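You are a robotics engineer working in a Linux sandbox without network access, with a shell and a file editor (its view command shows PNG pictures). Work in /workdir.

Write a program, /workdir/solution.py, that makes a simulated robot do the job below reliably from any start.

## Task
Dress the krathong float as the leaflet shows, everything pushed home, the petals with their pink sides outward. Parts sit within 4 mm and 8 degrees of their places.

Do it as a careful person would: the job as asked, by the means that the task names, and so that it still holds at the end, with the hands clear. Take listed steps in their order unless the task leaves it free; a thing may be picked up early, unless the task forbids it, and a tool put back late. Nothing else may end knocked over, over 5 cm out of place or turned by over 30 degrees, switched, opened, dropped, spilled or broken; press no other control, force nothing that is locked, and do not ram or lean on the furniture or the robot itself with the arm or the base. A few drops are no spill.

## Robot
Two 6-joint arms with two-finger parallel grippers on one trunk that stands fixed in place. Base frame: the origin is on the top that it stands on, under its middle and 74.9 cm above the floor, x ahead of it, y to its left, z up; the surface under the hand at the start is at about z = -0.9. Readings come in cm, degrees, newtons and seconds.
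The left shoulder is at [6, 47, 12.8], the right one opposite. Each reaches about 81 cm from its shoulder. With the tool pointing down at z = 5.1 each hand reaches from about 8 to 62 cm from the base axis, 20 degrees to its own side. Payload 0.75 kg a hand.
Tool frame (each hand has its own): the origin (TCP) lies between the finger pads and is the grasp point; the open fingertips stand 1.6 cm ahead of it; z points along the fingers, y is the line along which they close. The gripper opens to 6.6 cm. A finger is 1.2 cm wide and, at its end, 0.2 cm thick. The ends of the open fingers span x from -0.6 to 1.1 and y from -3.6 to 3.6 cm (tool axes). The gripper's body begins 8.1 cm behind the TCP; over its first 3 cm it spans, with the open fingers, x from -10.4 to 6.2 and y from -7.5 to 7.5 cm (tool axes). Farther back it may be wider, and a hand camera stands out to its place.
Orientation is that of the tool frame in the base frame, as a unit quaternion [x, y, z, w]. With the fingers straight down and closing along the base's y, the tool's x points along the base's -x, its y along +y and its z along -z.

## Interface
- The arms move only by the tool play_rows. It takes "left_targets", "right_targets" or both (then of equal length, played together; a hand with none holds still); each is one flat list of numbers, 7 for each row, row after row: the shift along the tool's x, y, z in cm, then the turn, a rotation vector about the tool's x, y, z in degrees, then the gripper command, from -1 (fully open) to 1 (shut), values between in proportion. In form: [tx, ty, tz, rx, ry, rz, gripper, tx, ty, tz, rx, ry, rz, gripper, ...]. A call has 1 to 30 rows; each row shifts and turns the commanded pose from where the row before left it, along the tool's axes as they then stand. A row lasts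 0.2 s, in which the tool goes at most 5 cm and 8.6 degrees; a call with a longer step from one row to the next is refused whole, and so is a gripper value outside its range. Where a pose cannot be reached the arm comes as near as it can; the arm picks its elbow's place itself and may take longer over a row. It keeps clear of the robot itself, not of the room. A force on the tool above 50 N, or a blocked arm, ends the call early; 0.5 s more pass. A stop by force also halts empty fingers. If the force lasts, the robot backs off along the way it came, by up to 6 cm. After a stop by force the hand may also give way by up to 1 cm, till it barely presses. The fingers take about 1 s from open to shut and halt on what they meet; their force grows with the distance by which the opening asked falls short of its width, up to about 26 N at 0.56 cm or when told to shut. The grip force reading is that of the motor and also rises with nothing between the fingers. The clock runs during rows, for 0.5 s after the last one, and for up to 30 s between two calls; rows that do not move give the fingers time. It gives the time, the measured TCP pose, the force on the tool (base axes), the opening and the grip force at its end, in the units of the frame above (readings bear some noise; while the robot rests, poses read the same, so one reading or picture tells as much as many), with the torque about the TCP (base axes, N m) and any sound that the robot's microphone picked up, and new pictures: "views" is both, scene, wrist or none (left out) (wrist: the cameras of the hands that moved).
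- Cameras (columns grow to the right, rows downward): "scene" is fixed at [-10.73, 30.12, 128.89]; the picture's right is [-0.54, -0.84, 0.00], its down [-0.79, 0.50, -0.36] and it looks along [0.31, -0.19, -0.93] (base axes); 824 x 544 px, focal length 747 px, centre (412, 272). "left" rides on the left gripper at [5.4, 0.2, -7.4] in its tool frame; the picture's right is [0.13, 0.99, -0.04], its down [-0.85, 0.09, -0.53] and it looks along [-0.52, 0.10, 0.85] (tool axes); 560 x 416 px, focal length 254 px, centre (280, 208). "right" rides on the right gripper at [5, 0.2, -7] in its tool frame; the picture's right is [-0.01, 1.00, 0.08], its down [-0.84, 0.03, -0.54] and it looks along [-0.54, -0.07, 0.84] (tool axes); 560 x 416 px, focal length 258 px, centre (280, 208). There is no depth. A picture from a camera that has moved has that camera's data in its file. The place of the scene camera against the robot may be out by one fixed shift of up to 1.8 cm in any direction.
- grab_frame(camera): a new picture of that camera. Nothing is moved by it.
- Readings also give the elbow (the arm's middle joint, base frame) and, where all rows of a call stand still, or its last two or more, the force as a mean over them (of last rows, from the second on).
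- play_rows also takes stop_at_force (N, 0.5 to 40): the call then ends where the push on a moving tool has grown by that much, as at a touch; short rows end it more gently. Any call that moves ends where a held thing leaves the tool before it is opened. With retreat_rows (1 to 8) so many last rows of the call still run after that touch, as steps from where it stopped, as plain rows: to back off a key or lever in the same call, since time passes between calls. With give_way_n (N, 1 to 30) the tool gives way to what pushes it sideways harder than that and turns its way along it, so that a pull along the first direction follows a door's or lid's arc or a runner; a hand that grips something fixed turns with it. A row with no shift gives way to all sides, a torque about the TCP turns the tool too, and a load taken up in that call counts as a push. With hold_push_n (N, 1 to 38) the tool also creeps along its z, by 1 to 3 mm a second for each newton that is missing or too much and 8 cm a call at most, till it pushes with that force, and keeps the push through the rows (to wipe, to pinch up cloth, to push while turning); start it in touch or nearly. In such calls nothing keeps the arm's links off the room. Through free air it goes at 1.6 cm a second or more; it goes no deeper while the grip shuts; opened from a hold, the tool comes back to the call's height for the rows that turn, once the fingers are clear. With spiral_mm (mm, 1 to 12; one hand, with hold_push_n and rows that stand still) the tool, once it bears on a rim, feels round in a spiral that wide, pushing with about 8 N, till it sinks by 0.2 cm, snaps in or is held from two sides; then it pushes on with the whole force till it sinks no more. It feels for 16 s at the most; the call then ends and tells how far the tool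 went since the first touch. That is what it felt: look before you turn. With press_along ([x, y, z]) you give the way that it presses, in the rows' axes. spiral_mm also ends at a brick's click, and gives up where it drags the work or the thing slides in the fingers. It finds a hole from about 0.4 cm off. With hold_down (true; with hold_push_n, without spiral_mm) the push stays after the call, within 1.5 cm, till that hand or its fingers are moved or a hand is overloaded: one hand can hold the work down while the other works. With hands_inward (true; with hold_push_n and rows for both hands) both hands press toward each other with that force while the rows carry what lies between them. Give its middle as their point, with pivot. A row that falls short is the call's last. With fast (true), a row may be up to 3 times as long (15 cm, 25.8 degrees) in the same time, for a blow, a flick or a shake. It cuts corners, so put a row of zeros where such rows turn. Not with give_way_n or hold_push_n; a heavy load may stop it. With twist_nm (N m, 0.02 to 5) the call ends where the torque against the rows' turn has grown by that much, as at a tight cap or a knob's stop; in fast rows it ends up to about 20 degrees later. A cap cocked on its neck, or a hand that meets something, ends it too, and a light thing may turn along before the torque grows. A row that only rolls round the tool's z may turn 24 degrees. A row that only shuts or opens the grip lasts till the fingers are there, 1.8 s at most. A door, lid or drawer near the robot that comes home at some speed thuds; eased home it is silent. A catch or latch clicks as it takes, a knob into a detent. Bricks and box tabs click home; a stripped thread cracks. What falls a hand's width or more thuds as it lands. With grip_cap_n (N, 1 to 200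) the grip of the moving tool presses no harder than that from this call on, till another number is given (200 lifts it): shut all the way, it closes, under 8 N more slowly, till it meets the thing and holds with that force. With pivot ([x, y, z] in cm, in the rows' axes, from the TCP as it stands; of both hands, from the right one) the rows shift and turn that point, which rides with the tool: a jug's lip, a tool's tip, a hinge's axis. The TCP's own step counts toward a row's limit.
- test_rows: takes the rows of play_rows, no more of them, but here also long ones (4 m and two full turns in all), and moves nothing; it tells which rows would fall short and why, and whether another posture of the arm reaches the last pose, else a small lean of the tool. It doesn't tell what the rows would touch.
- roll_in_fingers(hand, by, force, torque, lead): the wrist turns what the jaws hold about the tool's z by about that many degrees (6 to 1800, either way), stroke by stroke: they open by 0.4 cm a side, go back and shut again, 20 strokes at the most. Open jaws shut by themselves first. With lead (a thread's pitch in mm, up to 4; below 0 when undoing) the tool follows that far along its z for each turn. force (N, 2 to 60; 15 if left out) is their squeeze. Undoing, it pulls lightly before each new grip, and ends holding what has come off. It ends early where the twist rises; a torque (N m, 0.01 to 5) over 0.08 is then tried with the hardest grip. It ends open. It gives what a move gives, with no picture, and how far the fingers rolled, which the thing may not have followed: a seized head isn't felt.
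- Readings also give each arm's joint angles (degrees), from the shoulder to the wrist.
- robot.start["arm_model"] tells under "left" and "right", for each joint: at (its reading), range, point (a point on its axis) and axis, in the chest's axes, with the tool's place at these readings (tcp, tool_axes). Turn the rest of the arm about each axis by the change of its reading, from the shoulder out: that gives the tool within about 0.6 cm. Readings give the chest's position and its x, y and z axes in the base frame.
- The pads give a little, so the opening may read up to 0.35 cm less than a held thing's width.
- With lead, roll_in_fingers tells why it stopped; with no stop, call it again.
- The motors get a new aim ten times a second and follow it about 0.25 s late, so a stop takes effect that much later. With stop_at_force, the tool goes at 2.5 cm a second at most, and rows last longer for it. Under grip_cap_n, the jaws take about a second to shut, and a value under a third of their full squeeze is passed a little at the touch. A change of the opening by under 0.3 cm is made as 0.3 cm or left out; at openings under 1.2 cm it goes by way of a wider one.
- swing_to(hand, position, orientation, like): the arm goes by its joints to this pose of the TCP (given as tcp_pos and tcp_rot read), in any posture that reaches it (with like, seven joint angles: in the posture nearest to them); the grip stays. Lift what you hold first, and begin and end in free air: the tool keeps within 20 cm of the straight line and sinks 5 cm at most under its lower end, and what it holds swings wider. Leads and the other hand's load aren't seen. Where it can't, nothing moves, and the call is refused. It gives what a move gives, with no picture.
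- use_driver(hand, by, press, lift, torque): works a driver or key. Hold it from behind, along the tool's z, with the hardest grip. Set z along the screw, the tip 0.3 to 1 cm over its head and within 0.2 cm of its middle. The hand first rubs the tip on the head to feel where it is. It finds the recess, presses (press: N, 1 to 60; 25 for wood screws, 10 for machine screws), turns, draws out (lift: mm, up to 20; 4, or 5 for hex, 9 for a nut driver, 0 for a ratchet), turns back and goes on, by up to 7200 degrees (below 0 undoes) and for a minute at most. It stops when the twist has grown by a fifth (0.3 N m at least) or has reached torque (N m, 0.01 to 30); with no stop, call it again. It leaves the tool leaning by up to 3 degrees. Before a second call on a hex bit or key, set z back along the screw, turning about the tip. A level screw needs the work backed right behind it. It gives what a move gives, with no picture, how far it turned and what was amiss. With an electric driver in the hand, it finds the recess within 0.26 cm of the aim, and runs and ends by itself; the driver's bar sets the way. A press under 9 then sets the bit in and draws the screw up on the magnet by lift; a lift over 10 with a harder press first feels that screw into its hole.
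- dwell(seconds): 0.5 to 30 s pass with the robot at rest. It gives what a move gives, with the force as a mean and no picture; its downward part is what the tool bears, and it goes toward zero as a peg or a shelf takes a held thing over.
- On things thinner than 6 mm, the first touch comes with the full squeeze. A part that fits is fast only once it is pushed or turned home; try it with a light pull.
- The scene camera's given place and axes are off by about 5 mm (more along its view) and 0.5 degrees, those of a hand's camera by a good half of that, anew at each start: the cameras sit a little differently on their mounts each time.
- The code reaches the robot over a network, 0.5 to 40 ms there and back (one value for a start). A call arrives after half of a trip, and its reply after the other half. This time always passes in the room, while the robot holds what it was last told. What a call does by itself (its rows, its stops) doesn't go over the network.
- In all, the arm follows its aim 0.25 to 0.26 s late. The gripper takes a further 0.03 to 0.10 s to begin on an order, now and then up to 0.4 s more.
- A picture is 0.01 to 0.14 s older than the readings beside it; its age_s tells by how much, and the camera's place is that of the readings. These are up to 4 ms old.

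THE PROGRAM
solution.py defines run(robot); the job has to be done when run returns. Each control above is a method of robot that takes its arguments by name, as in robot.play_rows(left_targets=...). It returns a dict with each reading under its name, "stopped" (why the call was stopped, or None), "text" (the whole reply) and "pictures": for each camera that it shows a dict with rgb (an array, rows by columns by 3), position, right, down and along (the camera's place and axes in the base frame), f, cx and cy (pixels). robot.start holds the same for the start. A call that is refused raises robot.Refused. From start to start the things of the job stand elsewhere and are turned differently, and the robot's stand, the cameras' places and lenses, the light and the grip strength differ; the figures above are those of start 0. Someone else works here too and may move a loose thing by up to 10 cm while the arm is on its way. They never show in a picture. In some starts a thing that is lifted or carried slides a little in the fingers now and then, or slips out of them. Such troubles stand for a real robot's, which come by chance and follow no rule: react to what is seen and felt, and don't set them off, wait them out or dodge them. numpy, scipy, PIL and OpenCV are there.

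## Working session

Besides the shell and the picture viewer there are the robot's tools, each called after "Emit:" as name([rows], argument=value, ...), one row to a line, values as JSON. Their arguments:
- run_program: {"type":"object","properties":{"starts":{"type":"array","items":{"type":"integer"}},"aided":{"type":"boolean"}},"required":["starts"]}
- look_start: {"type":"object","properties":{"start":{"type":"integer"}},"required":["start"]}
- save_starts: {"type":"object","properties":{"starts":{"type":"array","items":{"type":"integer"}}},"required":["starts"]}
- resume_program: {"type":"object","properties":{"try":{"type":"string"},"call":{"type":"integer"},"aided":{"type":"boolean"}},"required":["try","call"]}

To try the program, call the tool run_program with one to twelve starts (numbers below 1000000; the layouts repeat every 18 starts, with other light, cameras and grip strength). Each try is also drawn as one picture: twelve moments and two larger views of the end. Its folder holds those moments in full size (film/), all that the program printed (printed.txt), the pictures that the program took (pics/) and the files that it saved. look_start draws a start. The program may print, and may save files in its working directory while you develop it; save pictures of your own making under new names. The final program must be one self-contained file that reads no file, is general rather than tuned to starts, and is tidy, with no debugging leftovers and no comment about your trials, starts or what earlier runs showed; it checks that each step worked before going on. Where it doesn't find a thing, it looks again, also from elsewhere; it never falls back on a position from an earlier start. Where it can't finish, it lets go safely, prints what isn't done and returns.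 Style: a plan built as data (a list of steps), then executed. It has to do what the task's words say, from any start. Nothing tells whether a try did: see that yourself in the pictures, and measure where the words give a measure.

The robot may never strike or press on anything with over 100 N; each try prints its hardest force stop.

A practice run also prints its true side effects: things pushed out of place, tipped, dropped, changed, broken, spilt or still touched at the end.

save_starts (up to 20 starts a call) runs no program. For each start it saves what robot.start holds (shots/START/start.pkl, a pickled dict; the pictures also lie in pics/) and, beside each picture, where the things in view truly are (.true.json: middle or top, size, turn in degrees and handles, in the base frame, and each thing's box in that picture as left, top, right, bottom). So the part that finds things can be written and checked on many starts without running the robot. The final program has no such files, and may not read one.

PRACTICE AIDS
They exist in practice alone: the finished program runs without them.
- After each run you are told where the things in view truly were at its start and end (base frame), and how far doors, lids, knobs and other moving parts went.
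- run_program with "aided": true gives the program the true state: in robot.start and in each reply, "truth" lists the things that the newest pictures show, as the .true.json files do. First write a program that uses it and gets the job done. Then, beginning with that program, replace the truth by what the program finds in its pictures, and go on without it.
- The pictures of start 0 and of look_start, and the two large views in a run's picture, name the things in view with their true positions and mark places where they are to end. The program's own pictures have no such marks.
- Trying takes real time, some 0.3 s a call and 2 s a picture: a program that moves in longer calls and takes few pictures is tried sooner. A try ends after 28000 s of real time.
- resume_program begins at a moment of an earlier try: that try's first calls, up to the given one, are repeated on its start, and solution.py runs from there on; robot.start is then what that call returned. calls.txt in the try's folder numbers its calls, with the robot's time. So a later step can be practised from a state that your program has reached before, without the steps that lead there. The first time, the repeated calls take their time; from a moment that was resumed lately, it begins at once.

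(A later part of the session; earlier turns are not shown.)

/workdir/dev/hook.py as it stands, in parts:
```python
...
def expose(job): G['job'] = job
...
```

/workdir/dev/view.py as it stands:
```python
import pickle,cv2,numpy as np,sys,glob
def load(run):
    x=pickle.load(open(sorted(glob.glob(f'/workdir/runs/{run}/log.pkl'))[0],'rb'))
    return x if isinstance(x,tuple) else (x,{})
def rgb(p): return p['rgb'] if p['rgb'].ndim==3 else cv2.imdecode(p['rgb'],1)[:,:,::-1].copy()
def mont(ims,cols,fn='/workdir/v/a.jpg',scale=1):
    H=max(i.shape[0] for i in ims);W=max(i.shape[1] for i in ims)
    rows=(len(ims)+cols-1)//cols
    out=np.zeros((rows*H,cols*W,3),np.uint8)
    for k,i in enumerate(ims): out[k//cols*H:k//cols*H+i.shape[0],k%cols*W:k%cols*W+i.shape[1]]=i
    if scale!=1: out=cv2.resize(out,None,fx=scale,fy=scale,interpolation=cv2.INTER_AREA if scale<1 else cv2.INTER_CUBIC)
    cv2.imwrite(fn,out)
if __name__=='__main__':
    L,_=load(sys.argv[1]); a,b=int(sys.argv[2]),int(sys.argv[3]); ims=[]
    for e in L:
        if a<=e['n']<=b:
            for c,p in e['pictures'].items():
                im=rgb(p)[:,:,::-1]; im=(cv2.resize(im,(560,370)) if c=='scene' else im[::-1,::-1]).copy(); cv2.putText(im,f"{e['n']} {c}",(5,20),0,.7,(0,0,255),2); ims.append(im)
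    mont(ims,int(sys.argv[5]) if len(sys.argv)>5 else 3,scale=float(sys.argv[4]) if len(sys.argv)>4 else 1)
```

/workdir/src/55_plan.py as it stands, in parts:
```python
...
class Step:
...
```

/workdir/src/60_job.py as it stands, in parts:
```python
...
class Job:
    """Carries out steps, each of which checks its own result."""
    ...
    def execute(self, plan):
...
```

```bash
cd /workdir && sed -n 1,330p src/60_job.py
```

```text
# ---------------------------------------------------------------- the job

# Views as turn from the arm's own heading, lean and roll in degrees, and distance.
HIGH_VIEWS = [(0, 15, 0, 22), (0, 25, 80, 21), (0, 22, 145, 21), (30, 30, 60, 21), (-30, 30, 0, 21),
              (-25, 25, -80, 22), (0, 22, -145, 21), (25, 15, -60, 24)]
LOW_VIEWS = [(-60, 35, 0, 19), (-30, 20, 0, 23), (-20, 45, 0, 19), (0, 30, 0, 16), (20, 45, 0, 19),
             (30, 20, 0, 23), (60, 35, 0, 19)]
WIDE_VIEWS = [(-40, 22, 0, 40), (-10, 15, 0, 35), (35, 18, 0, 37), (70, 22, 0, 40)]
FLOAT_VIEWS = [[(-25, 12, 0, 36), (25, 25, 0, 36)], [(-15, 32, 0, 33), (40, 18, 0, 34)],
               [(-45, 25, 0, 34), (10, 18, 0, 31)]]
# Small moves that may bring a hidden hole into view, as rise, shift and tilt in degrees; the smallest come first.
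PEEKS = sorted(itertools.product((0.5, 2.5, 5, 8), np.vstack([ring(way, 12 if way else 1) for way in range(6)]),
                                 (0, 8, 16, 24)), key=lambda peek: peek[0] / 2 + np.linalg.norm(peek[1]) + peek[2] / 3)
RESTS = [(22, 26, 28, -50), (28, 42, 28, -10)]  # where the left hand waits, with its heading in degrees
IN_HAND = np.array([0.3, 0.12, 0.3, 0.025, 0.08, 0.025])  # how far a part may sit off, along and round the tool's axes


class Job:
    """Carries out steps, each of which checks its own result."""

    def __init__(self, robot):
        self.arms = [Arm(robot, hand) for hand in HANDS]
        for arm, partner in zip(self.arms, self.arms[::-1]):
            arm.partner = partner
        self.homes = {arm: arm.tool for arm in self.arms}
        self.room, self.leaflet, self.stations = None, None, {}
        self.sightings, self.calibrated = [], False
        self.failures = []  # the tool poses of grasps that went wrong
        self.close_ups = []  # pictures in which a part was not as expected
        self.knacks = {key: Knack() for key in itertools.product(self.arms, ORDER)}
        self.float_views = itertools.cycle(FLOAT_VIEWS)
        self.side_view = None  # the other hand's picture of the held part, with the holding tool's pose then

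    def execute(self, plan):
        for step in plan:
            trace("STEP", step.action)  #D
            try:
                getattr(self, step.action)(*step.args)
            except Trouble:
                self.failures += [grasp.part.pose @ grasp.tool for grasp in step.args if isinstance(grasp, Grasp)]
                raise

    def count(self):
        return len(self.room.seated()) if self.room else 0

    def preparation(self):
        """The steps that find out how things stand, at the start or after a trouble."""
        if not self.calibrated:
            actions = ["wake", "find_float", "learn_arms", "survey", "choose_stations", "refine_arms"]
        elif any(arm.kind for arm in self.arms):
            actions = ["wake", "inspect_float", "choose_stations"]
        else:
            actions = ["wake", "inspect_float", "survey", "choose_stations"]
        return [Step(action) for action in actions]

    def dressing(self):
        """The steps that dress the float; where it stands too tight for them, it is first drawn into the open."""
        try:
            return Planner(self.room, self.arms, self.failures).plan()
        except Trouble:
            if len(self.room.parts) + sum(arm.kind is not None for arm in self.arms) != len(HOLES):
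                raise
            self.execute([Step("draw_float", (min(ring(4.5, 16), key=self.room.crowding),))] + self.preparation())
            return Planner(self.room, self.arms, self.failures).plan()

    # ------------------------------------------------------------ getting about

    def wake(self):
        for arm in self.arms:
            arm.resume()
            if arm.kind and not arm.feels(arm.kind):
                trace("LOST", arm.kind.name, arm.tool[:3, 3], arm.width)  #D
                arm.kind = arm.hold = None

    def move(self, arm, goal, elbow_room=0.0):
        """Whether the tool got to a pose by a clear way; it stays where that is too near the other arm."""
        q, space = arm.chain.inverse(goal, margin=4 * DEG), Space(self.room, arm)
        if q is None:
            raise Trouble("the %s hand can't reach its goal" % arm.hand)
        legs = space.way(q) if space.room_to_partner(q) > elbow_room else None
        for leg in legs or []:
            arm.follow(leg)
        return legs is not None

    def travel(self, arm, goal, elbow_room=5.0):
        """Take the tool to a pose, sending the other hand as far off as it takes."""
        for rests, need in [((), elbow_room), (RESTS, 5.0), (RESTS[1:], 0.0)]:
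            if rests:
                self.park(arm.partner, rests)
            if self.move(arm, goal, need):
                return
        raise Trouble("the %s hand has no clear way" % arm.hand)

    def retire(self, arm, rests):
        poses = [pose((x, y * arm.side, z), tool_axes(turn * DEG * arm.side, 18 * DEG)) for x, y, z, turn in rests]
        return any(gap(arm.tool, T)[0] < 2 for T in poses) or any(self.move(arm, T) for T in poses)

    def park(self, arm, rests=RESTS):
        """Take a hand to its own side; where the other one hems it in, that one goes first."""
        if not self.retire(arm, rests) and not (self.retire(arm.partner, RESTS) and self.retire(arm, rests)):
            raise Trouble("the %s hand has no clear way" % arm.hand)

    def roomy(self, arm, T, need=2.0):
        q = arm.chain.inverse(T)
        return q is not None and overhang(q) < 13.5 and Space(self.room, arm).room_to_things(q) > need

    def look_at(self, arm, target, views):
        """Pictures of a target from these views, or from the nearest ones that the arm can take."""
        arm.fingers(Arm.OPEN)
        self.park(arm.partner)
        for turn, lean, roll, distance in views:
            heading = arm.chain.heading(target) + arm.side * turn * DEG
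            for factor, more in itertools.product((1, 1.15, 0.85, 1.3), (0, 10, -10, 20)):
                T = arm.view(target, heading, (lean + more) * DEG, roll * DEG, distance * factor)
                if self.roomy(arm, T):
                    self.travel(arm, T)
                    yield arm.look()
                    break
            else:  #D
                trace("no view", arm.hand, turn, lean, roll, distance)  #D

    # ------------------------------------------------------------ getting to know the room

    def find_float(self):
        """Find the float roughly, and take the room round it as filled till it has been seen."""
        level, glances = FLOAT_HEIGHT - 0.6, [(0, 0), (30, 4), (45, 0), (0, -6), (30, -10), (-25, 2)]
        for (turn, shift), arm in itertools.product(glances, self.arms):
            view = pose((shift, 0, 0)) @ self.homes[arm] @ flat_pose(0, 0, 0, arm.side * turn * DEG)
            if self.room:
                self.travel(arm, view)
            else:
                arm.partner.go(self.homes[arm.partner])
                arm.go(view)
            shot = arm.look()
            pixels, holes = match_holes(shot, level, 0.96, 1.0)
            trace("find", arm.hand, holes)  #D
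            if len(holes) >= 10:
                self.room = Room(fit_flat(HOLES[holes] * 0.96, shot.on_level(pixels, level)), 0.96)
                return
        raise Trouble("the float is not to be seen")

    def sight(self, shot, within):
        """Keep where a picture shows the holes; gives the float's pose by them, which must be as expected."""
        room = self.room
        pixels, holes = match_holes(shot, room.top[2, 3], room.scale, 0.8)
        trace("sight", shot.arm.hand, len(holes))  #D
        if len(holes) < 9:
            pixels, holes = holes_nearby(shot, room)
            if len(holes) < 4 or not self.stations:
                return room.top
        self.sightings.append((shot, pixels, holes))
        top = fit_flat(HOLES[holes] * room.scale, shot.on_level(pixels, room.top[2, 3]))
        if gap(top, room.top)[0] > within:
            raise Trouble("the float has been moved")
        return top

    def fit_arms(self):
        """Fit the arms' errors to the sightings; gives the float's pose and size."""
        before = [arm.errors for arm in self.arms]
        if all(sum(shot.arm is arm for shot, _, _ in self.sightings) >= 4 for arm in self.arms):
            top, scale, misses = calibrate(self.arms, self.sightings, self.room.top, self.room.scale)
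            trace("cal", top[:3, 3], yaw_of(top) / DEG, scale * 100, misses.max(), len(misses), [round(np.abs(a.errors / ERROR_SPREAD).max(), 1) for a in self.arms])  #D
            if np.sum(misses > 0.7) < 2 and all(np.abs(arm.errors / ERROR_SPREAD).max() < 7 for arm in self.arms):
                return top, scale
        for arm, errors in zip(self.arms, before):
            arm.assume(errors)
        raise Trouble("the float's holes don't fit together from view to view")

    def learn_arms(self):
        """Measure the arms' errors, and the float's place and size, on its holes."""
        self.sightings, self.leaflet, self.stations = [], None, {}
        first, second = self.arms
        for arm, views in [(first, HIGH_VIEWS[:5]), (second, HIGH_VIEWS), (first, HIGH_VIEWS[5:])]:
            for shot in self.look_at(arm, self.room.top[:3, 3], views):
                self.room.top = self.sight(shot, 12.0)
        self.room = Room(*self.fit_arms())

    def refine_arms(self):
        """Measure the arms again in postures like those that they will work in."""
        for arm in self.arms:
            for T in (self.stations[arm.partner][2], self.stations[arm][1], self.stations[arm][0]):
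                self.travel(arm, T)
                self.sight(arm.look(), 2.0)
            for shot in self.look_at(arm, self.room.top[:3, 3], LOW_VIEWS):
                self.sight(shot, 2.0)
            self.park(arm)
        self.room.correct(*self.fit_arms())
        self.calibrated = True

    def inspect_float(self):
        """See where the float stands now, and what sits in it."""
        room = self.room
        arm = min(self.arms, key=lambda arm: (arm.kind is not None, gap(arm.tool, room.top)[0]))
        shots = list(self.look_at(arm, room.top[:3, 3], next(self.float_views)))
        top = locate_float(shots, room)
        if gap(top, room.top)[0] > 1.5:
            self.stations = {}
        room.move_float(top)
        room.parts = [part for part in room.parts if part.hole is None] + seated_parts(shots, room)
        for part in room.seated().values():
            part.proud |= sits_proud(shots, room, part)

    def survey(self):
        """Find the leaflet, the racks and the parts that stand in them."""
        room, shots, self.close_ups = self.room, self.close_ups, []
        for turn, shift in [(0, (0, 0)), (-15, (10, -2)), (15, (-3, -8))]:
            for arm in self.arms:
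                centre = np.array([self.homes[arm][0, 3] + shift[0], (27 + shift[1]) * arm.side, room.top[2, 3]])
                shots += self.look_at(arm, centre, [(first + turn, *rest) for first, *rest in WIDE_VIEWS])
                self.leaflet = self.leaflet or find_leaflet(shots + [shot for shot, _, _ in self.sightings], room)
                room.fixtures["ahead"] = self.leaflet or room.fixtures["ahead"]
            racks, standing = find_racks(shots, room), []
            for name in ("petal", "marigold", "candle", "incense") if racks else ():
                standing += standing_parts(shots, room, racks.values(), room.kinds[name], standing)
            if len(standing) + len(room.seated()) == len(HOLES):
                room.parts = [*room.seated().values(), *standing]
                room.fixtures.update(racks)
                return
        raise Trouble("not all parts are to be seen")

    def choose_stations(self):
        self.stations = self.stations or {arm: self.station(arm) for arm in self.arms}

    def station(self, holder):
        """A free spot near the float: the poses in which one hand shows short and long parts and the other looks."""
        room, watcher, choices = self.room, holder.partner, []
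        showing, watching = Space(room, holder, loaded=False), Space(room, watcher, loaded=False)
        for away, aside, lift in itertools.product((15, 13, 17, 9, 5), (0, 3, -3, 6, -6), (0, 3, 10)):
            spot = np.array([room.top[0, 3] - away, room.top[1, 3] + aside, room.table + 4 + lift])
            low = pose(spot + UP * 5, tool_axes(holder.chain.heading(spot) + holder.side * 25 * DEG, 32 * DEG))
            shown = [holder.chain.inverse(T) for T in (low, raised(low, 7))]
            if any(q is None for q in shown) or (away < 12 and lift < 10):
                continue
            free = min(distances(room.walls(), spot[None])[0], cdist([spot + UP * 4], showing.points).min() - 3,
                       *map(showing.room_to_things, shown))
            for turn, lean, distance in [(10, 40, 24), (0, 42, 24), (0, 46, 26), (-10, 46, 28)]:
                heading = watcher.chain.heading(spot) + watcher.side * turn * DEG
                watch = watcher.view(spot + UP * 3.5, heading, lean * DEG, 0, distance)
                q = watcher.chain.inverse(watch)
                if q is not None:
                    apart = min(room_between(Space.body(watcher, q), Space.body(holder, p)) for p in shown)
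                    folded = max(-q[1] / DEG - 26, 0)  # an arm that is folded far back reads less truly
                    drawback = abs(away - 15) + abs(aside) + 2 * lift + distance - turn / 5 + folded ** 2 / 2
                    choices.append((min(3, free, apart, watching.room_to_things(q)) - 0.03 * drawback,
                                    (low, raised(low, 7), watch)))
        if not choices:
            raise Trouble("there is no spot where the hands can meet")
        trace("station", holder.hand, max(c[0] for c in choices), max(choices, key=lambda c: c[0])[1][0][:3, 3])  #D
        return max(choices, key=lambda choice: choice[0])[1]

    # ------------------------------------------------------------ handling parts

    def lay_fingers(self, spot, width, force):
        """Press the fingertips of a free hand on a spot, leaning no more than it takes; gives that arm."""
        arms = sorted((arm for arm in self.arms if not arm.kind), key=lambda arm: arm.chain.stretch(pose(spot)))
        for arm in arms:
            arm.fingers(width)
        for lean, arm, turn, roll in itertools.product((12, 25, 35), arms, (0, 40, -40, 80, -80, 120, -120),
                                                       (0, 60, -60, 120, -120)):
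            touch = pose(spot, tool_axes(arm.chain.heading(spot) + turn * DEG, lean * DEG, roll * DEG)) @ pose(-TIPS)
            if all(self.roomy(arm, raised(touch, height), 0.4) for height in (1, 4)):
                self.travel(arm, raised(touch, 4))
                arm.lower(touch, TIPS)
                arm.press(touch, TIPS, 1.0, force)
                trace("laid", arm.hand, lean, turn, roll, arm.offset(touch, TIPS), arm.force)  #D
                return arm
        raise Trouble("the fingertips have no room")

    def draw_float(self, shift):
        """Slide the float by its middle along a shift, as far as the soft arm follows."""
        arm = self.lay_fingers(self.room.top[:3, 3], 3.0, 3)
        arm.go(pose(shift) @ arm.tool, 0.3, hold_push_n=4)
        arm.resume()
        arm.draw(TIPS, 3)

    def press_home(self, part):
        """Press a part that sits too high down by its top."""
        arm = self.lay_fingers(apply(part.pose, UP * (part.kind.length - 0.4)), 0, 4)
        arm.ease(TIPS)
        arm.draw(TIPS, 3)
        part.proud = False

    def sight_part(self, arm, part, spread):
        """A standing part's pose as the hand's camera has it now; None where it isn't there, or not that way round."""
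        room, T, shot = self.room, part.pose, arm.look()
        if part.hole is not None:
            T = register(shot, room)[0] @ inv(room.top) @ T
        fits = [fit_pose([(shot, np.eye(4))], part.kind.solids, T @ flat_pose(0, 0, 0, turn), np.array(spread),
                         floor=room.floor(part), blinds=room.blinds(but=part), runs=2)
                for turn in ((0,) if part.kind.round else (0, np.pi))]
        scores = [mean_match(matches) for _, matches in fits]
        trace("part", part.kind.name, part.hole, (inv(T) @ fits[0][0])[:3, 3], rotvec((inv(T) @ fits[0][0])[:3, :3]) / DEG, np.array(scores))  #D
        keep("part", [shot], part.kind.solids, fits[0][0], room.floor(part))  #D
        if scores[0] > max(0.24 if part.hole is None and part.kind.round else 0.28, scores[-1] - 0.08):
            return fits[0][0]
        self.close_ups = [shot]
        return None

    def pick(self, grasp):
        arm, part, kind = grasp.arm, grasp.part, grasp.part.kind
        arm.fingers(kind.opening + (0.6 if part.hole is None else 0))
        self.travel(arm, backed(part.pose @ grasp.tool, BACK))
        slack = 0.45 if part.hole is None else 0.2
        found = self.sight_part(arm, part, [slack, slack, 0.05, 0.01, 0.01, 1e-4 if kind.round else 0.02])
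        if found is None:
            raise Trouble("the %s is not where it was" % kind.name)
        if part.hole is None:
            self.room.move_rack(part, found)
        goal = found @ grasp.tool
        arm.go(raised(goal, 1.0))
        arm.lower(goal, PAD)
        if np.hypot(*arm.offset(goal, PAD)[:2]) > 0.1:
            arm.creep(goal, PAD, 0)
        hold = inv(arm.tool) @ found
        hold[1, 3] -= (hold @ grasp.tool)[1, 3]
        arm.fingers(0, kind.force)
        trace("grip", arm.width)  #D
        self.room.parts.remove(part)
        arm.kind, arm.hold = kind, hold
        if arm.feels(kind):
            arm.draw(hold[:3, 3], self.room.depth + 0.8)
            if arm.push > -Arm.BURDEN:
                return
            arm.lower(goal, PAD)
        self.let_go(arm, part)
        raise Trouble("the %s did not come out freely" % kind.name)

    def let_go(self, arm, part):
        arm.kind = arm.hold = None
```

```bash
cd /workdir && sed -n 330,520p src/60_job.py; cat build.py; ls dev; cat dev/rec.py
```

```text
        arm.kind = arm.hold = None
        self.room.parts.append(part)
        arm.fingers(part.kind.opening)
        arm.go(backed(arm.tool, BACK))

    def gauge(self, arm):
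        """Measure with both hands' cameras how the part sits in the fingers."""
        low, high, watch = self.stations[arm]
        shown = between(low, high, np.clip((np.linalg.norm(arm.hold[:3, 3]) - 6) / 6, 0, 1))
        self.travel(arm, shown, 5.0 if gap(arm.partner.tool, watch)[0] > 1.5 else 0.0)
        if gap(arm.partner.tool, watch)[0] > 1.5 and not self.move(arm.partner, watch):
            self.stations = {}
            self.park(arm)
            raise Trouble("the %s hand has no clear way" % arm.partner.hand)
        arm.partner.fingers(Arm.OPEN)
        own = arm.look()
        self.side_view = arm.partner.look(), own.tool
        views = [(own, own.tool), self.side_view]
        fits = {width: fit_pose(views, arm.kind.solids, arm.hold, IN_HAND * width, about=pose(PAD), runs=2)
                for width in (1, 2.5, 5)}
        best = max(fits, key=lambda width: mean_match(fits[width][1]) - 0.01 * width)
        hold, matches = fit_pose(views, arm.kind.solids, fits[best][0], IN_HAND, about=np.eye(4), runs=3)
        trace("gauge", arm.kind.name, hold[:3, 3], hold[:3, 3] - arm.hold[:3, 3], rotvec(hold[:3, :3] @ arm.hold[:3, :3].T) / DEG, np.array([mean_match([m]) for m in matches]), arm.width, best)  #D
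        keep("gauge", [own, self.side_view[0]], arm.kind.solids, own.tool @ hold)  #D
        if min(mean_match([match]) for match in matches) < 0.18 or mean_match(matches) < 0.31:
            raise Trouble("the %s is not in the fingers as it should be" % arm.kind.name)
        arm.hold = hold

    def over_hole(self, grasp, top):
        """The tool pose that has the held part upright on the mouth of its hole."""
        room, hold = self.room, grasp.arm.hold
        mouth = top @ inv(room.top) @ room.mouth(grasp.part.hole)
        spin = yaw_of(grasp.tool) - yaw_of(inv(hold)) if grasp.part.kind.round else 0.0
        return mouth @ flat_pose(0, 0, 0, spin) @ inv(hold)

    def aim(self, grasp, slip):
        """Hover over the hole and see exactly where it is; gives the tool pose for the part's tip on it.

        Gives None where the part seems to have slipped farther than that in the fingers.
        """
        arm, room = grasp.arm, self.room
        goal = self.over_hole(grasp, room.top)
        self.travel(arm, raised(goal, HOVER + 2))
        arm.go(raised(goal, HOVER))
        shot = arm.look()
        hold, matches = fit_pose([(shot, shot.tool), self.side_view], arm.kind.solids, arm.hold, IN_HAND,
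                                 about=np.eye(4), runs=2)
        trace("hover", hold[:3, 3] - arm.hold[:3, 3], np.array([mean_match([m]) for m in matches]), arm.width)  #D
        keep("hover", [shot], arm.kind.solids, shot.tool @ hold)  #D
        if mean_match(matches[:1]) < 0.25 or gap(hold, arm.hold)[0] > slip:
            return None
        arm.hold = between(arm.hold, hold, 0.5)
        return self.over_hole(grasp, self.sight_hole(shot, grasp.part.hole))

    def sight_hole(self, shot, hole, may_peek=True):
        """The float's pose as the hovering hand sees it; the hand steps aside for that where no hole shows."""
        arm, room = shot.arm, self.room
        held = [(solid, shot.tool @ arm.hold) for solid in arm.kind.solids]
        top, found = register(shot, room)
        if len(found) < 4 and not float_in_place(shot, room, held):
            raise Trouble("the float is not where it was")
        room.move_float(flat_pose(*top[:2, 3], room.top[2, 3], yaw_of(top)))
        path = may_peek and hole not in found and len(found) < 2 and self.way_to_peek(shot, hole, held)
        if path:
            arm.follow(path, 1.2)
            top = self.sight_hole(arm.look(), hole, False)
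            arm.follow(path[-2::-1], 1.2)
            arm.go(raised(shot.tool, 1.0))
            arm.go(shot.tool)
        return top

    def way_to_peek(self, shot, hole, held):
        """A short clear way from the place of a picture to one that shows the hole, or None."""
        arm, room = shot.arm, self.room
        space, rim = Space(room, arm), apply(room.mouth(hole), ring(0.7, 8))
        need = min(0.7, 0.8 * space.rooms(arm.q).min())
        for rise, shift, tilt in PEEKS:
            T = pose(shift) @ raised(shot.tool, rise) @ pose(PAD, rot([0, tilt * DEG, 0])) @ pose(-PAD)
            back = shot.tool @ inv(T)
            if shot.sees(apply(back, rim), held + [(solid, back @ P) for solid, P in room.blinds()]).all():
                up = arm.chain.line(arm.q, raised(shot.tool, rise))
                across = up and arm.chain.line(up[-1], T)
                if across and space.clear(up + across, need):
                    trace("peek", rise, shift, tilt)  #D
                    return up + across
        return None

    def insert(self, grasp):
        """Set the held part into its hole and push it home, measuring it anew after each miss."""
        arm, knack = grasp.arm, self.knacks[grasp.arm, grasp.part.kind.name]
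        slip = 0.2
        for _ in range(8):
            goal = self.aim(grasp, slip)
            slip = 0.5 if goal is None else 0.2  # a slip that shows twice running is only a doubtful fit
            if goal is not None:
                trace("shift", knack.SHIFTS[knack.best])  #D
                goal, tip = knack.correct(goal), arm.hold[:3, 3]
                home = self.push_home(arm, goal, tip)
                depth = -arm.offset(goal, tip)[2]
                trace("SUNK" if home else "MISS", arm.kind.name, grasp.part.hole, _, depth)  #D
                knack.learn(home, depth)
                if depth < ENTERED:
                    arm.lift_off(tip)
                arm.ease(tip)
                if home:
                    return
                arm.draw(tip, depth + 0.8)
                if depth > 1.3:
                    raise Trouble("the %s gave way" % arm.kind.name)
            self.gauge(arm)
        raise Trouble("the %s won't go home" % arm.kind.name)

    def push_home(self, arm, goal, tip):
        """Whether the tip goes freely into the hole, not giving way in the fingers, and is then felt on its bottom."""
        kind, depth = arm.kind, self.room.depth
        arm.line_up(goal, tip)
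        if arm.press(goal, tip, 0.65, kind.touch) < ENTERED or not self.sits_firm(arm):
            return False
        goal = pose(arm.offset(goal, tip) * [1, 1, 0]) @ goal
        if not kind.round:
            arm.rock_in(goal, tip, depth - 0.4, kind.push / 2)
        arm.press(goal, tip, depth - 0.4, kind.push)
        force = np.clip(arm.push + kind.touch, kind.touch, kind.push)
        return abs(arm.press(goal, tip, depth + 0.6, force) - depth) < 0.5

    def sits_firm(self, arm):
        """Whether the hand's camera shows the held part as it was measured."""
        shot, spread = arm.look(), np.array([0.15, 0.1, 0.2, 0.08, 0.1, 0.04])
        hold, matches = fit_pose([(shot, shot.tool)], arm.kind.solids, arm.hold, spread, about=pose(PAD),
                                 floor=self.room.top[2, 3], blinds=self.room.blinds(), runs=2)
        trace("entered", (inv(arm.hold) @ hold)[:3, 3], np.array([gap(hold, arm.hold)[1] / DEG, mean_match(matches), len(matches[0])]))  #D
        keep("entered", [shot], arm.kind.solids, shot.tool @ hold)  #D
        return mean_match(matches) > 0.25 and np.linalg.norm((inv(arm.hold) @ hold)[:3, 3] / arm.kind.leeway) < 1

    def release(self, grasp):
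        """Let go of the part, and see that it stays."""
        arm, part = grasp.arm, grasp.part
        part.pose = self.room.seat(part.hole)
        self.let_go(arm, part)
        if self.sight_part(arm, part, [0.05, 0.05, 0.3, 0.03, 0.03, 1e-4 if part.kind.round else 0.04]) is None:
            raise Trouble("the %s did not stay in its hole" % part.kind.name)

    def check_dressing(self):
        if self.count() < len(HOLES):
            raise Trouble("a part has left the float")
        if any(part.proud for part in self.room.parts):
            raise Trouble("a part sits too high")

    def carry_aside(self, arm):
        if arm.kind:
            self.travel(arm, self.station(arm)[1])

    def put_down(self, arm):
        """Lower what a hand still holds till it touches, and let go there."""
        if arm.kind:
            points = np.vstack([apply(arm.tool @ arm.hold, arm.kind.skin), hand_corners(arm.tool, Arm.OPEN)])
            arm.lower(raised(arm.tool, self.room.table + 0.3 - points[:, 2].min()), PAD)
            arm.kind = arm.hold = None
        arm.fingers(Arm.OPEN)


def run(robot):
    job, troubles = Job(robot), []
    setbacks = (Trouble, robot.Refused, ValueError, RuntimeError)  # the last two come from fits that break down
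    expose(job)  #D
    ending = [Step("inspect_float"), Step("check_dressing")] + [Step("park", (arm,)) for arm in job.arms]
    while len(troubles) < 24 and sum(count == job.count() for count, _ in troubles) < 6:
        try:
            job.execute(job.preparation())
            job.execute(job.dressing() + ending)
            print("The krathong is dressed.")
            return
        except setbacks as trouble:
            trace("TROUBLE", trouble if isinstance(trouble, Trouble) else traceback.format_exc())  #D
            troubles.append((job.count(), trouble))
    retreat = [Step(action, (arm,)) for action in ("carry_aside", "put_down", "park") for arm in job.arms]
    for step in [Step("wake")] + retreat if job.room else []:
        try:
            job.execute([step])
        except setbacks as trouble:
            print("Could not %s: %s." % (step.action.replace("_", " "), trouble))
    lacking = [name for hole, name in enumerate(HOLE_KINDS) if not job.room or hole not in job.room.seated()]
    print("Not done, since %s. The float lacks: %s." % (troubles[-1][1], ", ".join(lacking) or "nothing"))
import sys,glob,re
dev='dev' in sys.argv
parts=[open(f).read().strip('\n') for f in sorted(glob.glob('/workdir/src/*.py'))]
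s='\n\n\n'.join(parts)+'\n'
if dev:
    s=s.replace('def run(robot):','def main(robot):')+open('/workdir/dev/hook.py').read()
    for f in sys.argv[2:]: s+=open(f).read()
else: s=''.join(l for l in s.splitlines(True) if not l.rstrip().endswith('#D'))
open('/workdir/solution.py','w').write(s); compile(s,'solution.py','exec'); print(len(s.splitlines()),'lines')
a1.py
a10.py
a11.py
a12.py
a13.py
a14.py
a15.py
a16.py
a17.py
a18.py
a2.py
a3.py
a4.py
a5.py
a6.py
a7.py
a8.py
a9.py
aims.py
b1.py
b10.py
b11.py
b12.py
b13.py
b14.py
b15.py
b16.py
b2.py
b3.py
b4.py
b5.py
b6.py
b7.py
b8.py
b9.py
c1.py
c2.py
c3.py
common.py
d1.py
d10.py
d11.py
d12.py
d13.py
d2.py
d3.py
d4.py
d5.py
d6.py
d7.py
d8.py
d9.py
e1.py
e2.py
e3.py
e4.py
e5.py
e6.py
e7.py
e8.py
e9.py
ed.py
ends.py
events.py
f1.py
f2.py
f3.py
f4.py
f5.py
fake.py
fl.py
g1.py
g2.py
g3.py
g4.py
h1.py
h2.py
hook.py
id_005_start0.pkl
id_005_start14.pkl
k2.py
kept.py
kin.py
kk.py
mkres.py
off.py
p1.py
p2.py
p3.py
p4.py
p5.py
p6.py
pics.py
probe_lib.py
q1.py
q2.py
r1.py
rec.py
s1.py
s10.py
s11.py
s12.py
s13.py
s14.py
s2.py
s3.py
s4.py
s5.py
s6.py
s7.py
s8.py
s9.py
show.py
st.py
st.sh
sum.sh
t1.py
t2.py
t3.py
t4.py
t5.py
t6.py
t7.py
t_draw.py
t_res.py
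t_x.py
truth.py
view.py
w1.py
x1.py

import pickle, time as _time
np.set_printoptions(suppress=True, precision=2, linewidth=200)
class Rec:
    """development only: records every call"""
    def __init__(s, robot):
        s.r = robot; s.start = robot.start; s.Refused = robot.Refused; s.log = []; s.n = 0; s.truth = {}; s.last=robot.start
        s.keep('start', {}, robot.start)
    def keep(s, name, kw, r):
        d = {k: v for k, v in r.items() if k != 'pictures'}; d['call'] = name; d['kw'] = kw; d['n'] = s.n
        d['pictures'] = {c: {k: (cv2.imencode('.png', np.asarray(v)[:, :, ::-1])[1] if k == 'rgb' else v) for k, v in p.items()} for c, p in r.get('pictures', {}).items()}
        s.log.append(d); s.last = r
    def __getattr__(s, name):
        def f(**kw):
            r = getattr(s.r, name)(**kw); s.n += 1; s.keep(name, kw, r)
            if r.get('stopped'): print('   STOP', s.n, r['stopped'])
            for l in r['text'].split('\n'):
                if not l.startswith(('time:','left_','right_','chest ','right joints','left joints','taken','every row')): print('   NOTE',s.n,l[:200])
            return r
        return f
    def save(s, /, **extra):
        pickle.dump((s.log, extra), open('log.pkl', 'wb'))
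```

```bash
cd /workdir && cat dev/off.py; ls runs/041_start981064 runs/041_start981064/* | head -30; cat runs/041_start981064/printed.txt
```

```text
import sys,glob,time; sys.path.insert(0,'/workdir/dev')
from view import *
for _f in sorted(glob.glob('/workdir/src/*.py')): exec(compile(open(_f).read(),_f,'exec'))
np.set_printoptions(suppress=True, precision=2, linewidth=200)
def trace(*a): print(*[round(float(x),2) if isinstance(x,(float,np.floating)) else x for x in a])
G={}
def keep(*a,**k): pass
class Fake:
    def __init__(s,start): s.start=start
def dec(e):
    e=dict(e); e['pictures']={c:dict(p,rgb=rgb(p)) for c,p in e['pictures'].items()}; return e
class Log:
    def __init__(s,run):
        s.L,s.ex=load(run); s.arms={h:Arm(Fake(dec(s.L[0])),h) for h in HANDS}
        for h in HANDS:
            e=s.ex['errors'][h]
            if len(e)==13: x=np.zeros(49); x[:42:7]=e[:6]; x[42:]=e[6:]; e=x
            s.arms[h].assume(e); s.arms[h].partner=s.arms[OTHER[h]]
    def arm(s,n,h): a=s.arms[h]; a.note(s.L[n]); return a
    def shot(s,n,h=None):
        h=h or [c for c in s.L[n]['pictures'] if c!='scene'][0]; s.arm(n,OTHER[h]); return Shot(s.arm(n,h),dec(s.L[n])['pictures'][h])
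def draw(sh,solids,T,size=360,pad=14,floor=-99,txt='',blinds=()):
    px=sh.project(apply(T,np.vstack([s.corners for s in solids]))); px=np.clip(px,0,[559,415]); c=(px.max(0)+px.min(0))/2; r=int((px.max(0)-px.min(0)).max()/2+pad); c=c.round()
    im=cv2.getRectSubPix(sh.rgb,(2*r+1,2*r+1),tuple(map(float,c))); k=size/(2*r+1); im=cv2.resize(im,(size,size),interpolation=cv2.INTER_CUBIC)
    im=(255*(im/max(im.max(),1))**.75).astype(np.uint8)[:,:,::-1].copy()
    o=Outline(sh,solids,T,floor,blinds)
    if o.count:
        for p in (sh.project(apply(T,o.points))-c+r+.5)*k-.5: cv2.circle(im,tuple((p*16).astype(int).tolist()),16,(0,0,255) if solids[0].tint=='green' else (255,255,0),-1,cv2.LINE_AA,4)
    im=im[::-1,::-1].copy(); cv2.putText(im,txt,(3,14),0,.45,(255,255,255),1); return im
def rebuild(lg,n):
    """the room and arms as they were at call n"""
    L=lg.L; st=[e for e in L[:n+1] if 'state' in e][-1]['state']; room=Room(st['top'],st['s'])
    ns=[e['n'] for e in L if e.get('state',{}).get('step')=='survey'][:8]; shots=[lg.shot(m) for m in ns]
    first=[lg.shot(e['n']) for e in L if e.get('state',{}).get('step')=='learn_arms']
    if 'fixtures' in st: room.fixtures={k:Solid(c) for k,c in st['fixtures'].items()}
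    else: room.fixtures['ahead']=find_leaflet(shots[:4]+first,room); room.fixtures.update(find_racks(shots,room))
    room.parts=[Part(room.kinds[k],P,h) for k,P,h in st['parts']]
    for h in HANDS:
        a=lg.arm(n,h); k,a.hold=st['holds'][h]; a.kind=k and room.kinds[k]
    return room,list(lg.arms.values())
runs/041_start981064/calls.txt
runs/041_start981064/film.png
runs/041_start981064/printed.txt
runs/041_start981064/solution.py

runs/041_start981064:
calls.txt
film.png
printed.txt
solution.py
Not done, since not all parts are to be seen. The float lacks: candle, petal, petal, petal, petal, petal, petal, petal, petal, marigold, marigold, marigold, marigold, marigold, incense, incense, incense.
```

```bash
cd /workdir && cat dev/hook.py; cat > dev/t_s.py <<'EOF'


def main(robot):
    job = Job(robot); expose(job)
    try:
        job.execute([Step(a) for a in ["wake", "find_float", "learn_arms", "survey"]])
        print("survey ok")
    except Trouble as t:
        print("TROUBLE", t)
EOF
python build.py dev dev/t_s.py; ls runs/041_*/film.png
```

```text
import pickle, traceback, time as _time
np.set_printoptions(suppress=True, precision=2, linewidth=250, legacy='1.25')
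G = dict(rec=None, job=None, out=None, kept=[])
class Rec:
    def __init__(s, robot):
        s.r = robot; s.start = robot.start; s.Refused = robot.Refused; s.log = []; s.n = 0; s.keep('start', {}, robot.start)
    def keep(s, name, kw, r):
        d = {k: v for k, v in r.items() if k != 'pictures'}; d['call'] = name; d['kw'] = kw; d['n'] = s.n
        d['pictures'] = {c: {k: (cv2.imencode('.png', np.asarray(v)[:, :, ::-1])[1] if k == 'rgb' else v) for k, v in p.items()} for c, p in r.get('pictures', {}).items()}
        for c, p in r.get('pictures', {}).items(): G[c] = s.n
        if d['pictures'] and G['job'] and G['job'].room:
            j = G['job']; d['state'] = dict(top=j.room.top, s=j.room.scale, errors={a.hand: a.errors for a in j.arms}, holds={a.hand: (a.kind and a.kind.name, a.hold) for a in j.arms}, parts=[(p.kind.name, p.pose, p.hole) for p in j.room.parts], fixtures={k: f.corners for k, f in j.room.fixtures.items()}, step=G.get('step'))
        s.log.append(d); s.last = r
    def __getattr__(s, name):
        def f(**kw):
            r = getattr(s.r, name)(**kw); s.n += 1; s.keep(name, kw, r)
            if r.get('stopped'): trace('STOP', r['stopped'])
            for l in r['text'].split('\n'):
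                if l and not l.startswith(('time:','left_','right_','chest ','right joints','left joints','taken','every row','hardest press','stops so far')): trace('NOTE', l[:200])
            return r
        return f
def trace(*a):
    if a[0] == 'STEP': G['step'] = a[1]
    print(G['rec'].n, int(G['rec'].last['time']), *[round(float(x), 2) if isinstance(x, (float, np.floating)) else x for x in a], file=G['out'], flush=True)
def keep(tag, shots, solids, T, floor=-99):
    G['kept'].append((tag, [(G[s.arm.hand], s.arm.hand) for s in shots], solids[0].tint, T, floor))
def expose(job): G['job'] = job
def run(robot):
    G.update(rec=None, job=None, kept=[]); G['rec'] = robot = Rec(robot); G['out'] = open('trace.txt', 'w'); t0 = _time.time()
    try: main(robot)
    except Exception: trace('CRASH', traceback.format_exc()); print(traceback.format_exc()[-300:])
    finally:
        trace('END', _time.time() - t0, _time.process_time()); pickle.dump((robot.log, dict(errors={a.hand: a.errors for a in G['job'].arms}, kept=G['kept'])), open('log.pkl', 'wb'))
1969 lines
runs/041_start190035/film.png
runs/041_start274943/film.png
runs/041_start305858/film.png
runs/041_start306276/film.png
runs/041_start361839/film.png
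runs/041_start507091/film.png
runs/041_start602241/film.png
runs/041_start776705/film.png
runs/041_start84308/film.png
runs/041_start871351/film.png
runs/041_start891666/film.png
runs/041_start981064/film.png
```

View /workdir/runs/041_start981064/film.png

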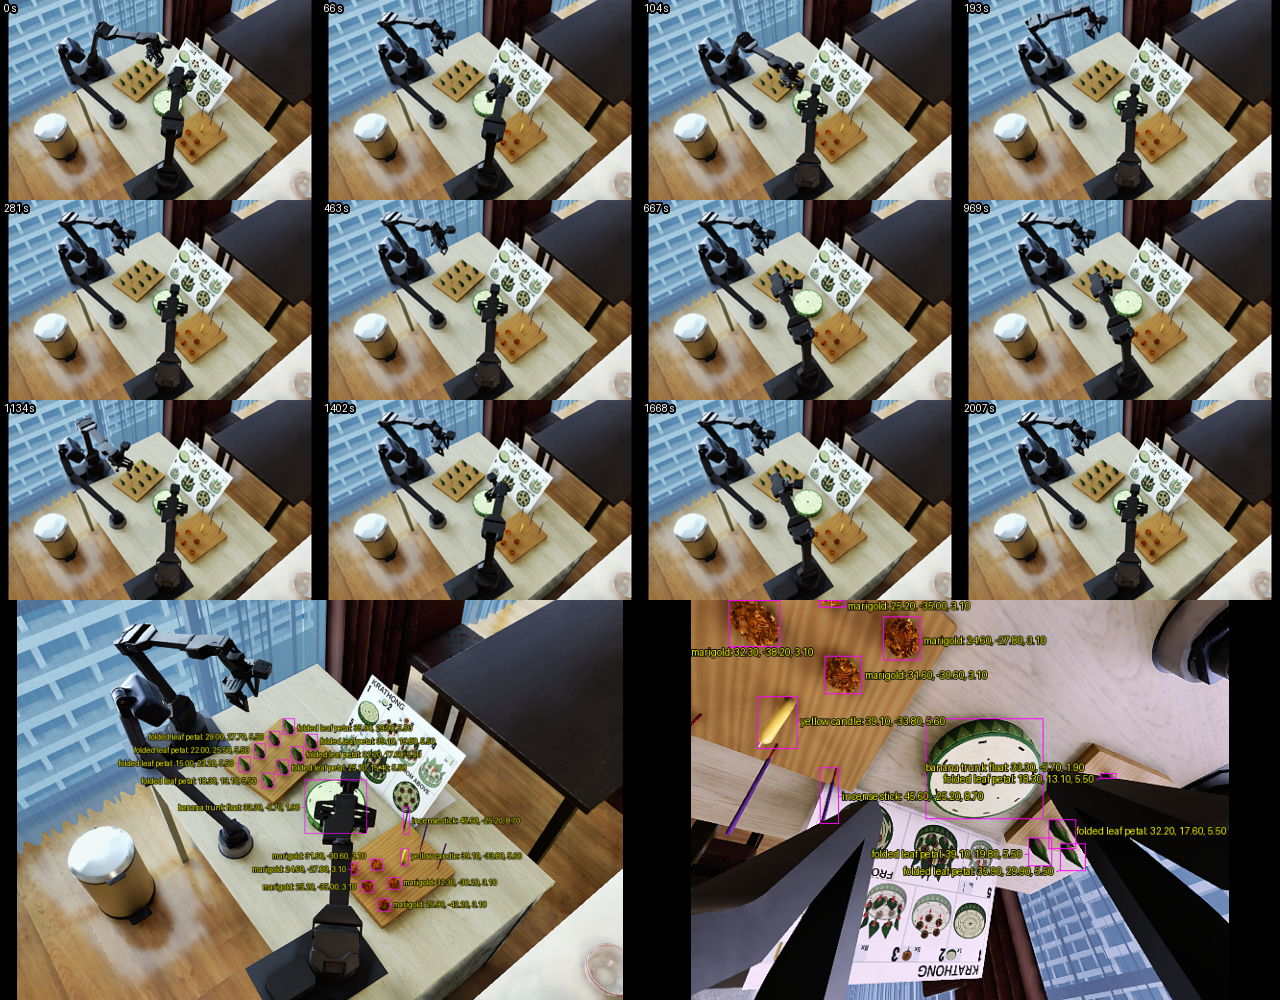

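Emit:
run_program(starts=[981064])

```text
start 981064: the program ran to its end; ended at 304 s after 100 calls; force stops 0; side effects: none; picture: runs/042_start981064/film.png
truly, at the start (base frame, cm): banana trunk float middle [33.3, -5.7, 1.9], turned -85.0 degrees; marigold middle [24.6, -27.8, 3.1], turned -82.0 degrees; marigold middle [25.2, -35.0, 3.1], turned -122.0 degrees; marigold middle [25.9, -42.2, 3.1], turned -11.0 degrees; marigold middle [31.6, -30.6, 3.1], turned -71.0 degrees; marigold middle [32.3, -38.2, 3.1], turned -98.0 degrees; folded leaf petal middle [15.0, 23.2, 5.5], turned -72.0 degrees; folded leaf petal middle [18.3, 13.1, 5.5], turned -72.0 degrees; folded leaf petal middle [22.0, 25.5, 5.5], turned -72.0 degrees; folded leaf petal middle [25.2, 15.4, 5.5], turned -72.0 degrees; folded leaf petal middle [29.0, 27.7, 5.5], turned -72.0 degrees; folded leaf petal middle [32.2, 17.6, 5.5], turned -72.0 degrees; folded leaf petal middle [35.9, 29.9, 5.5], turned -72.0 degrees; folded leaf petal middle [39.1, 19.8, 5.5], turned -72.0 degrees; yellow candle middle [39.1, -33.8, 5.6], turned -60.0 degrees; incense stick middle [45.6, -25.2, 8.7], turned -85.0 degrees
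truly, at the end (base frame, cm): banana trunk float middle [33.3, -5.7, 1.9], turned -85.0 degrees; marigold middle [24.6, -27.8, 3.1], turned -82.0 degrees; marigold middle [25.2, -35.0, 3.1], turned -122.0 degrees; marigold middle [25.9, -42.2, 3.1], turned -11.0 degrees; marigold middle [31.6, -30.6, 3.1], turned -71.0 degrees; marigold middle [32.3, -38.2, 3.1], turned -98.0 degrees; folded leaf petal middle [15.0, 23.2, 5.5], turned -72.0 degrees; folded leaf petal middle [18.3, 13.1, 5.5], turned -72.0 degrees; folded leaf petal middle [22.0, 25.5, 5.5], turned -72.0 degrees; folded leaf petal middle [25.2, 15.4, 5.5], turned -72.0 degrees; folded leaf petal middle [29.0, 27.7, 5.5], turned -72.0 degrees; folded leaf petal middle [32.2, 17.6, 5.5], turned -72.0 degrees; folded leaf petal middle [35.9, 29.9, 5.5], turned -72.0 degrees; folded leaf petal middle [39.1, 19.8, 5.5], turned -72.0 degrees; yellow candle middle [39.1, -33.8, 5.6], turned -60.0 degrees; incense stick middle [45.6, -25.2, 8.7], turned -85.0 degrees
TROUBLE not all parts are to be seen
```

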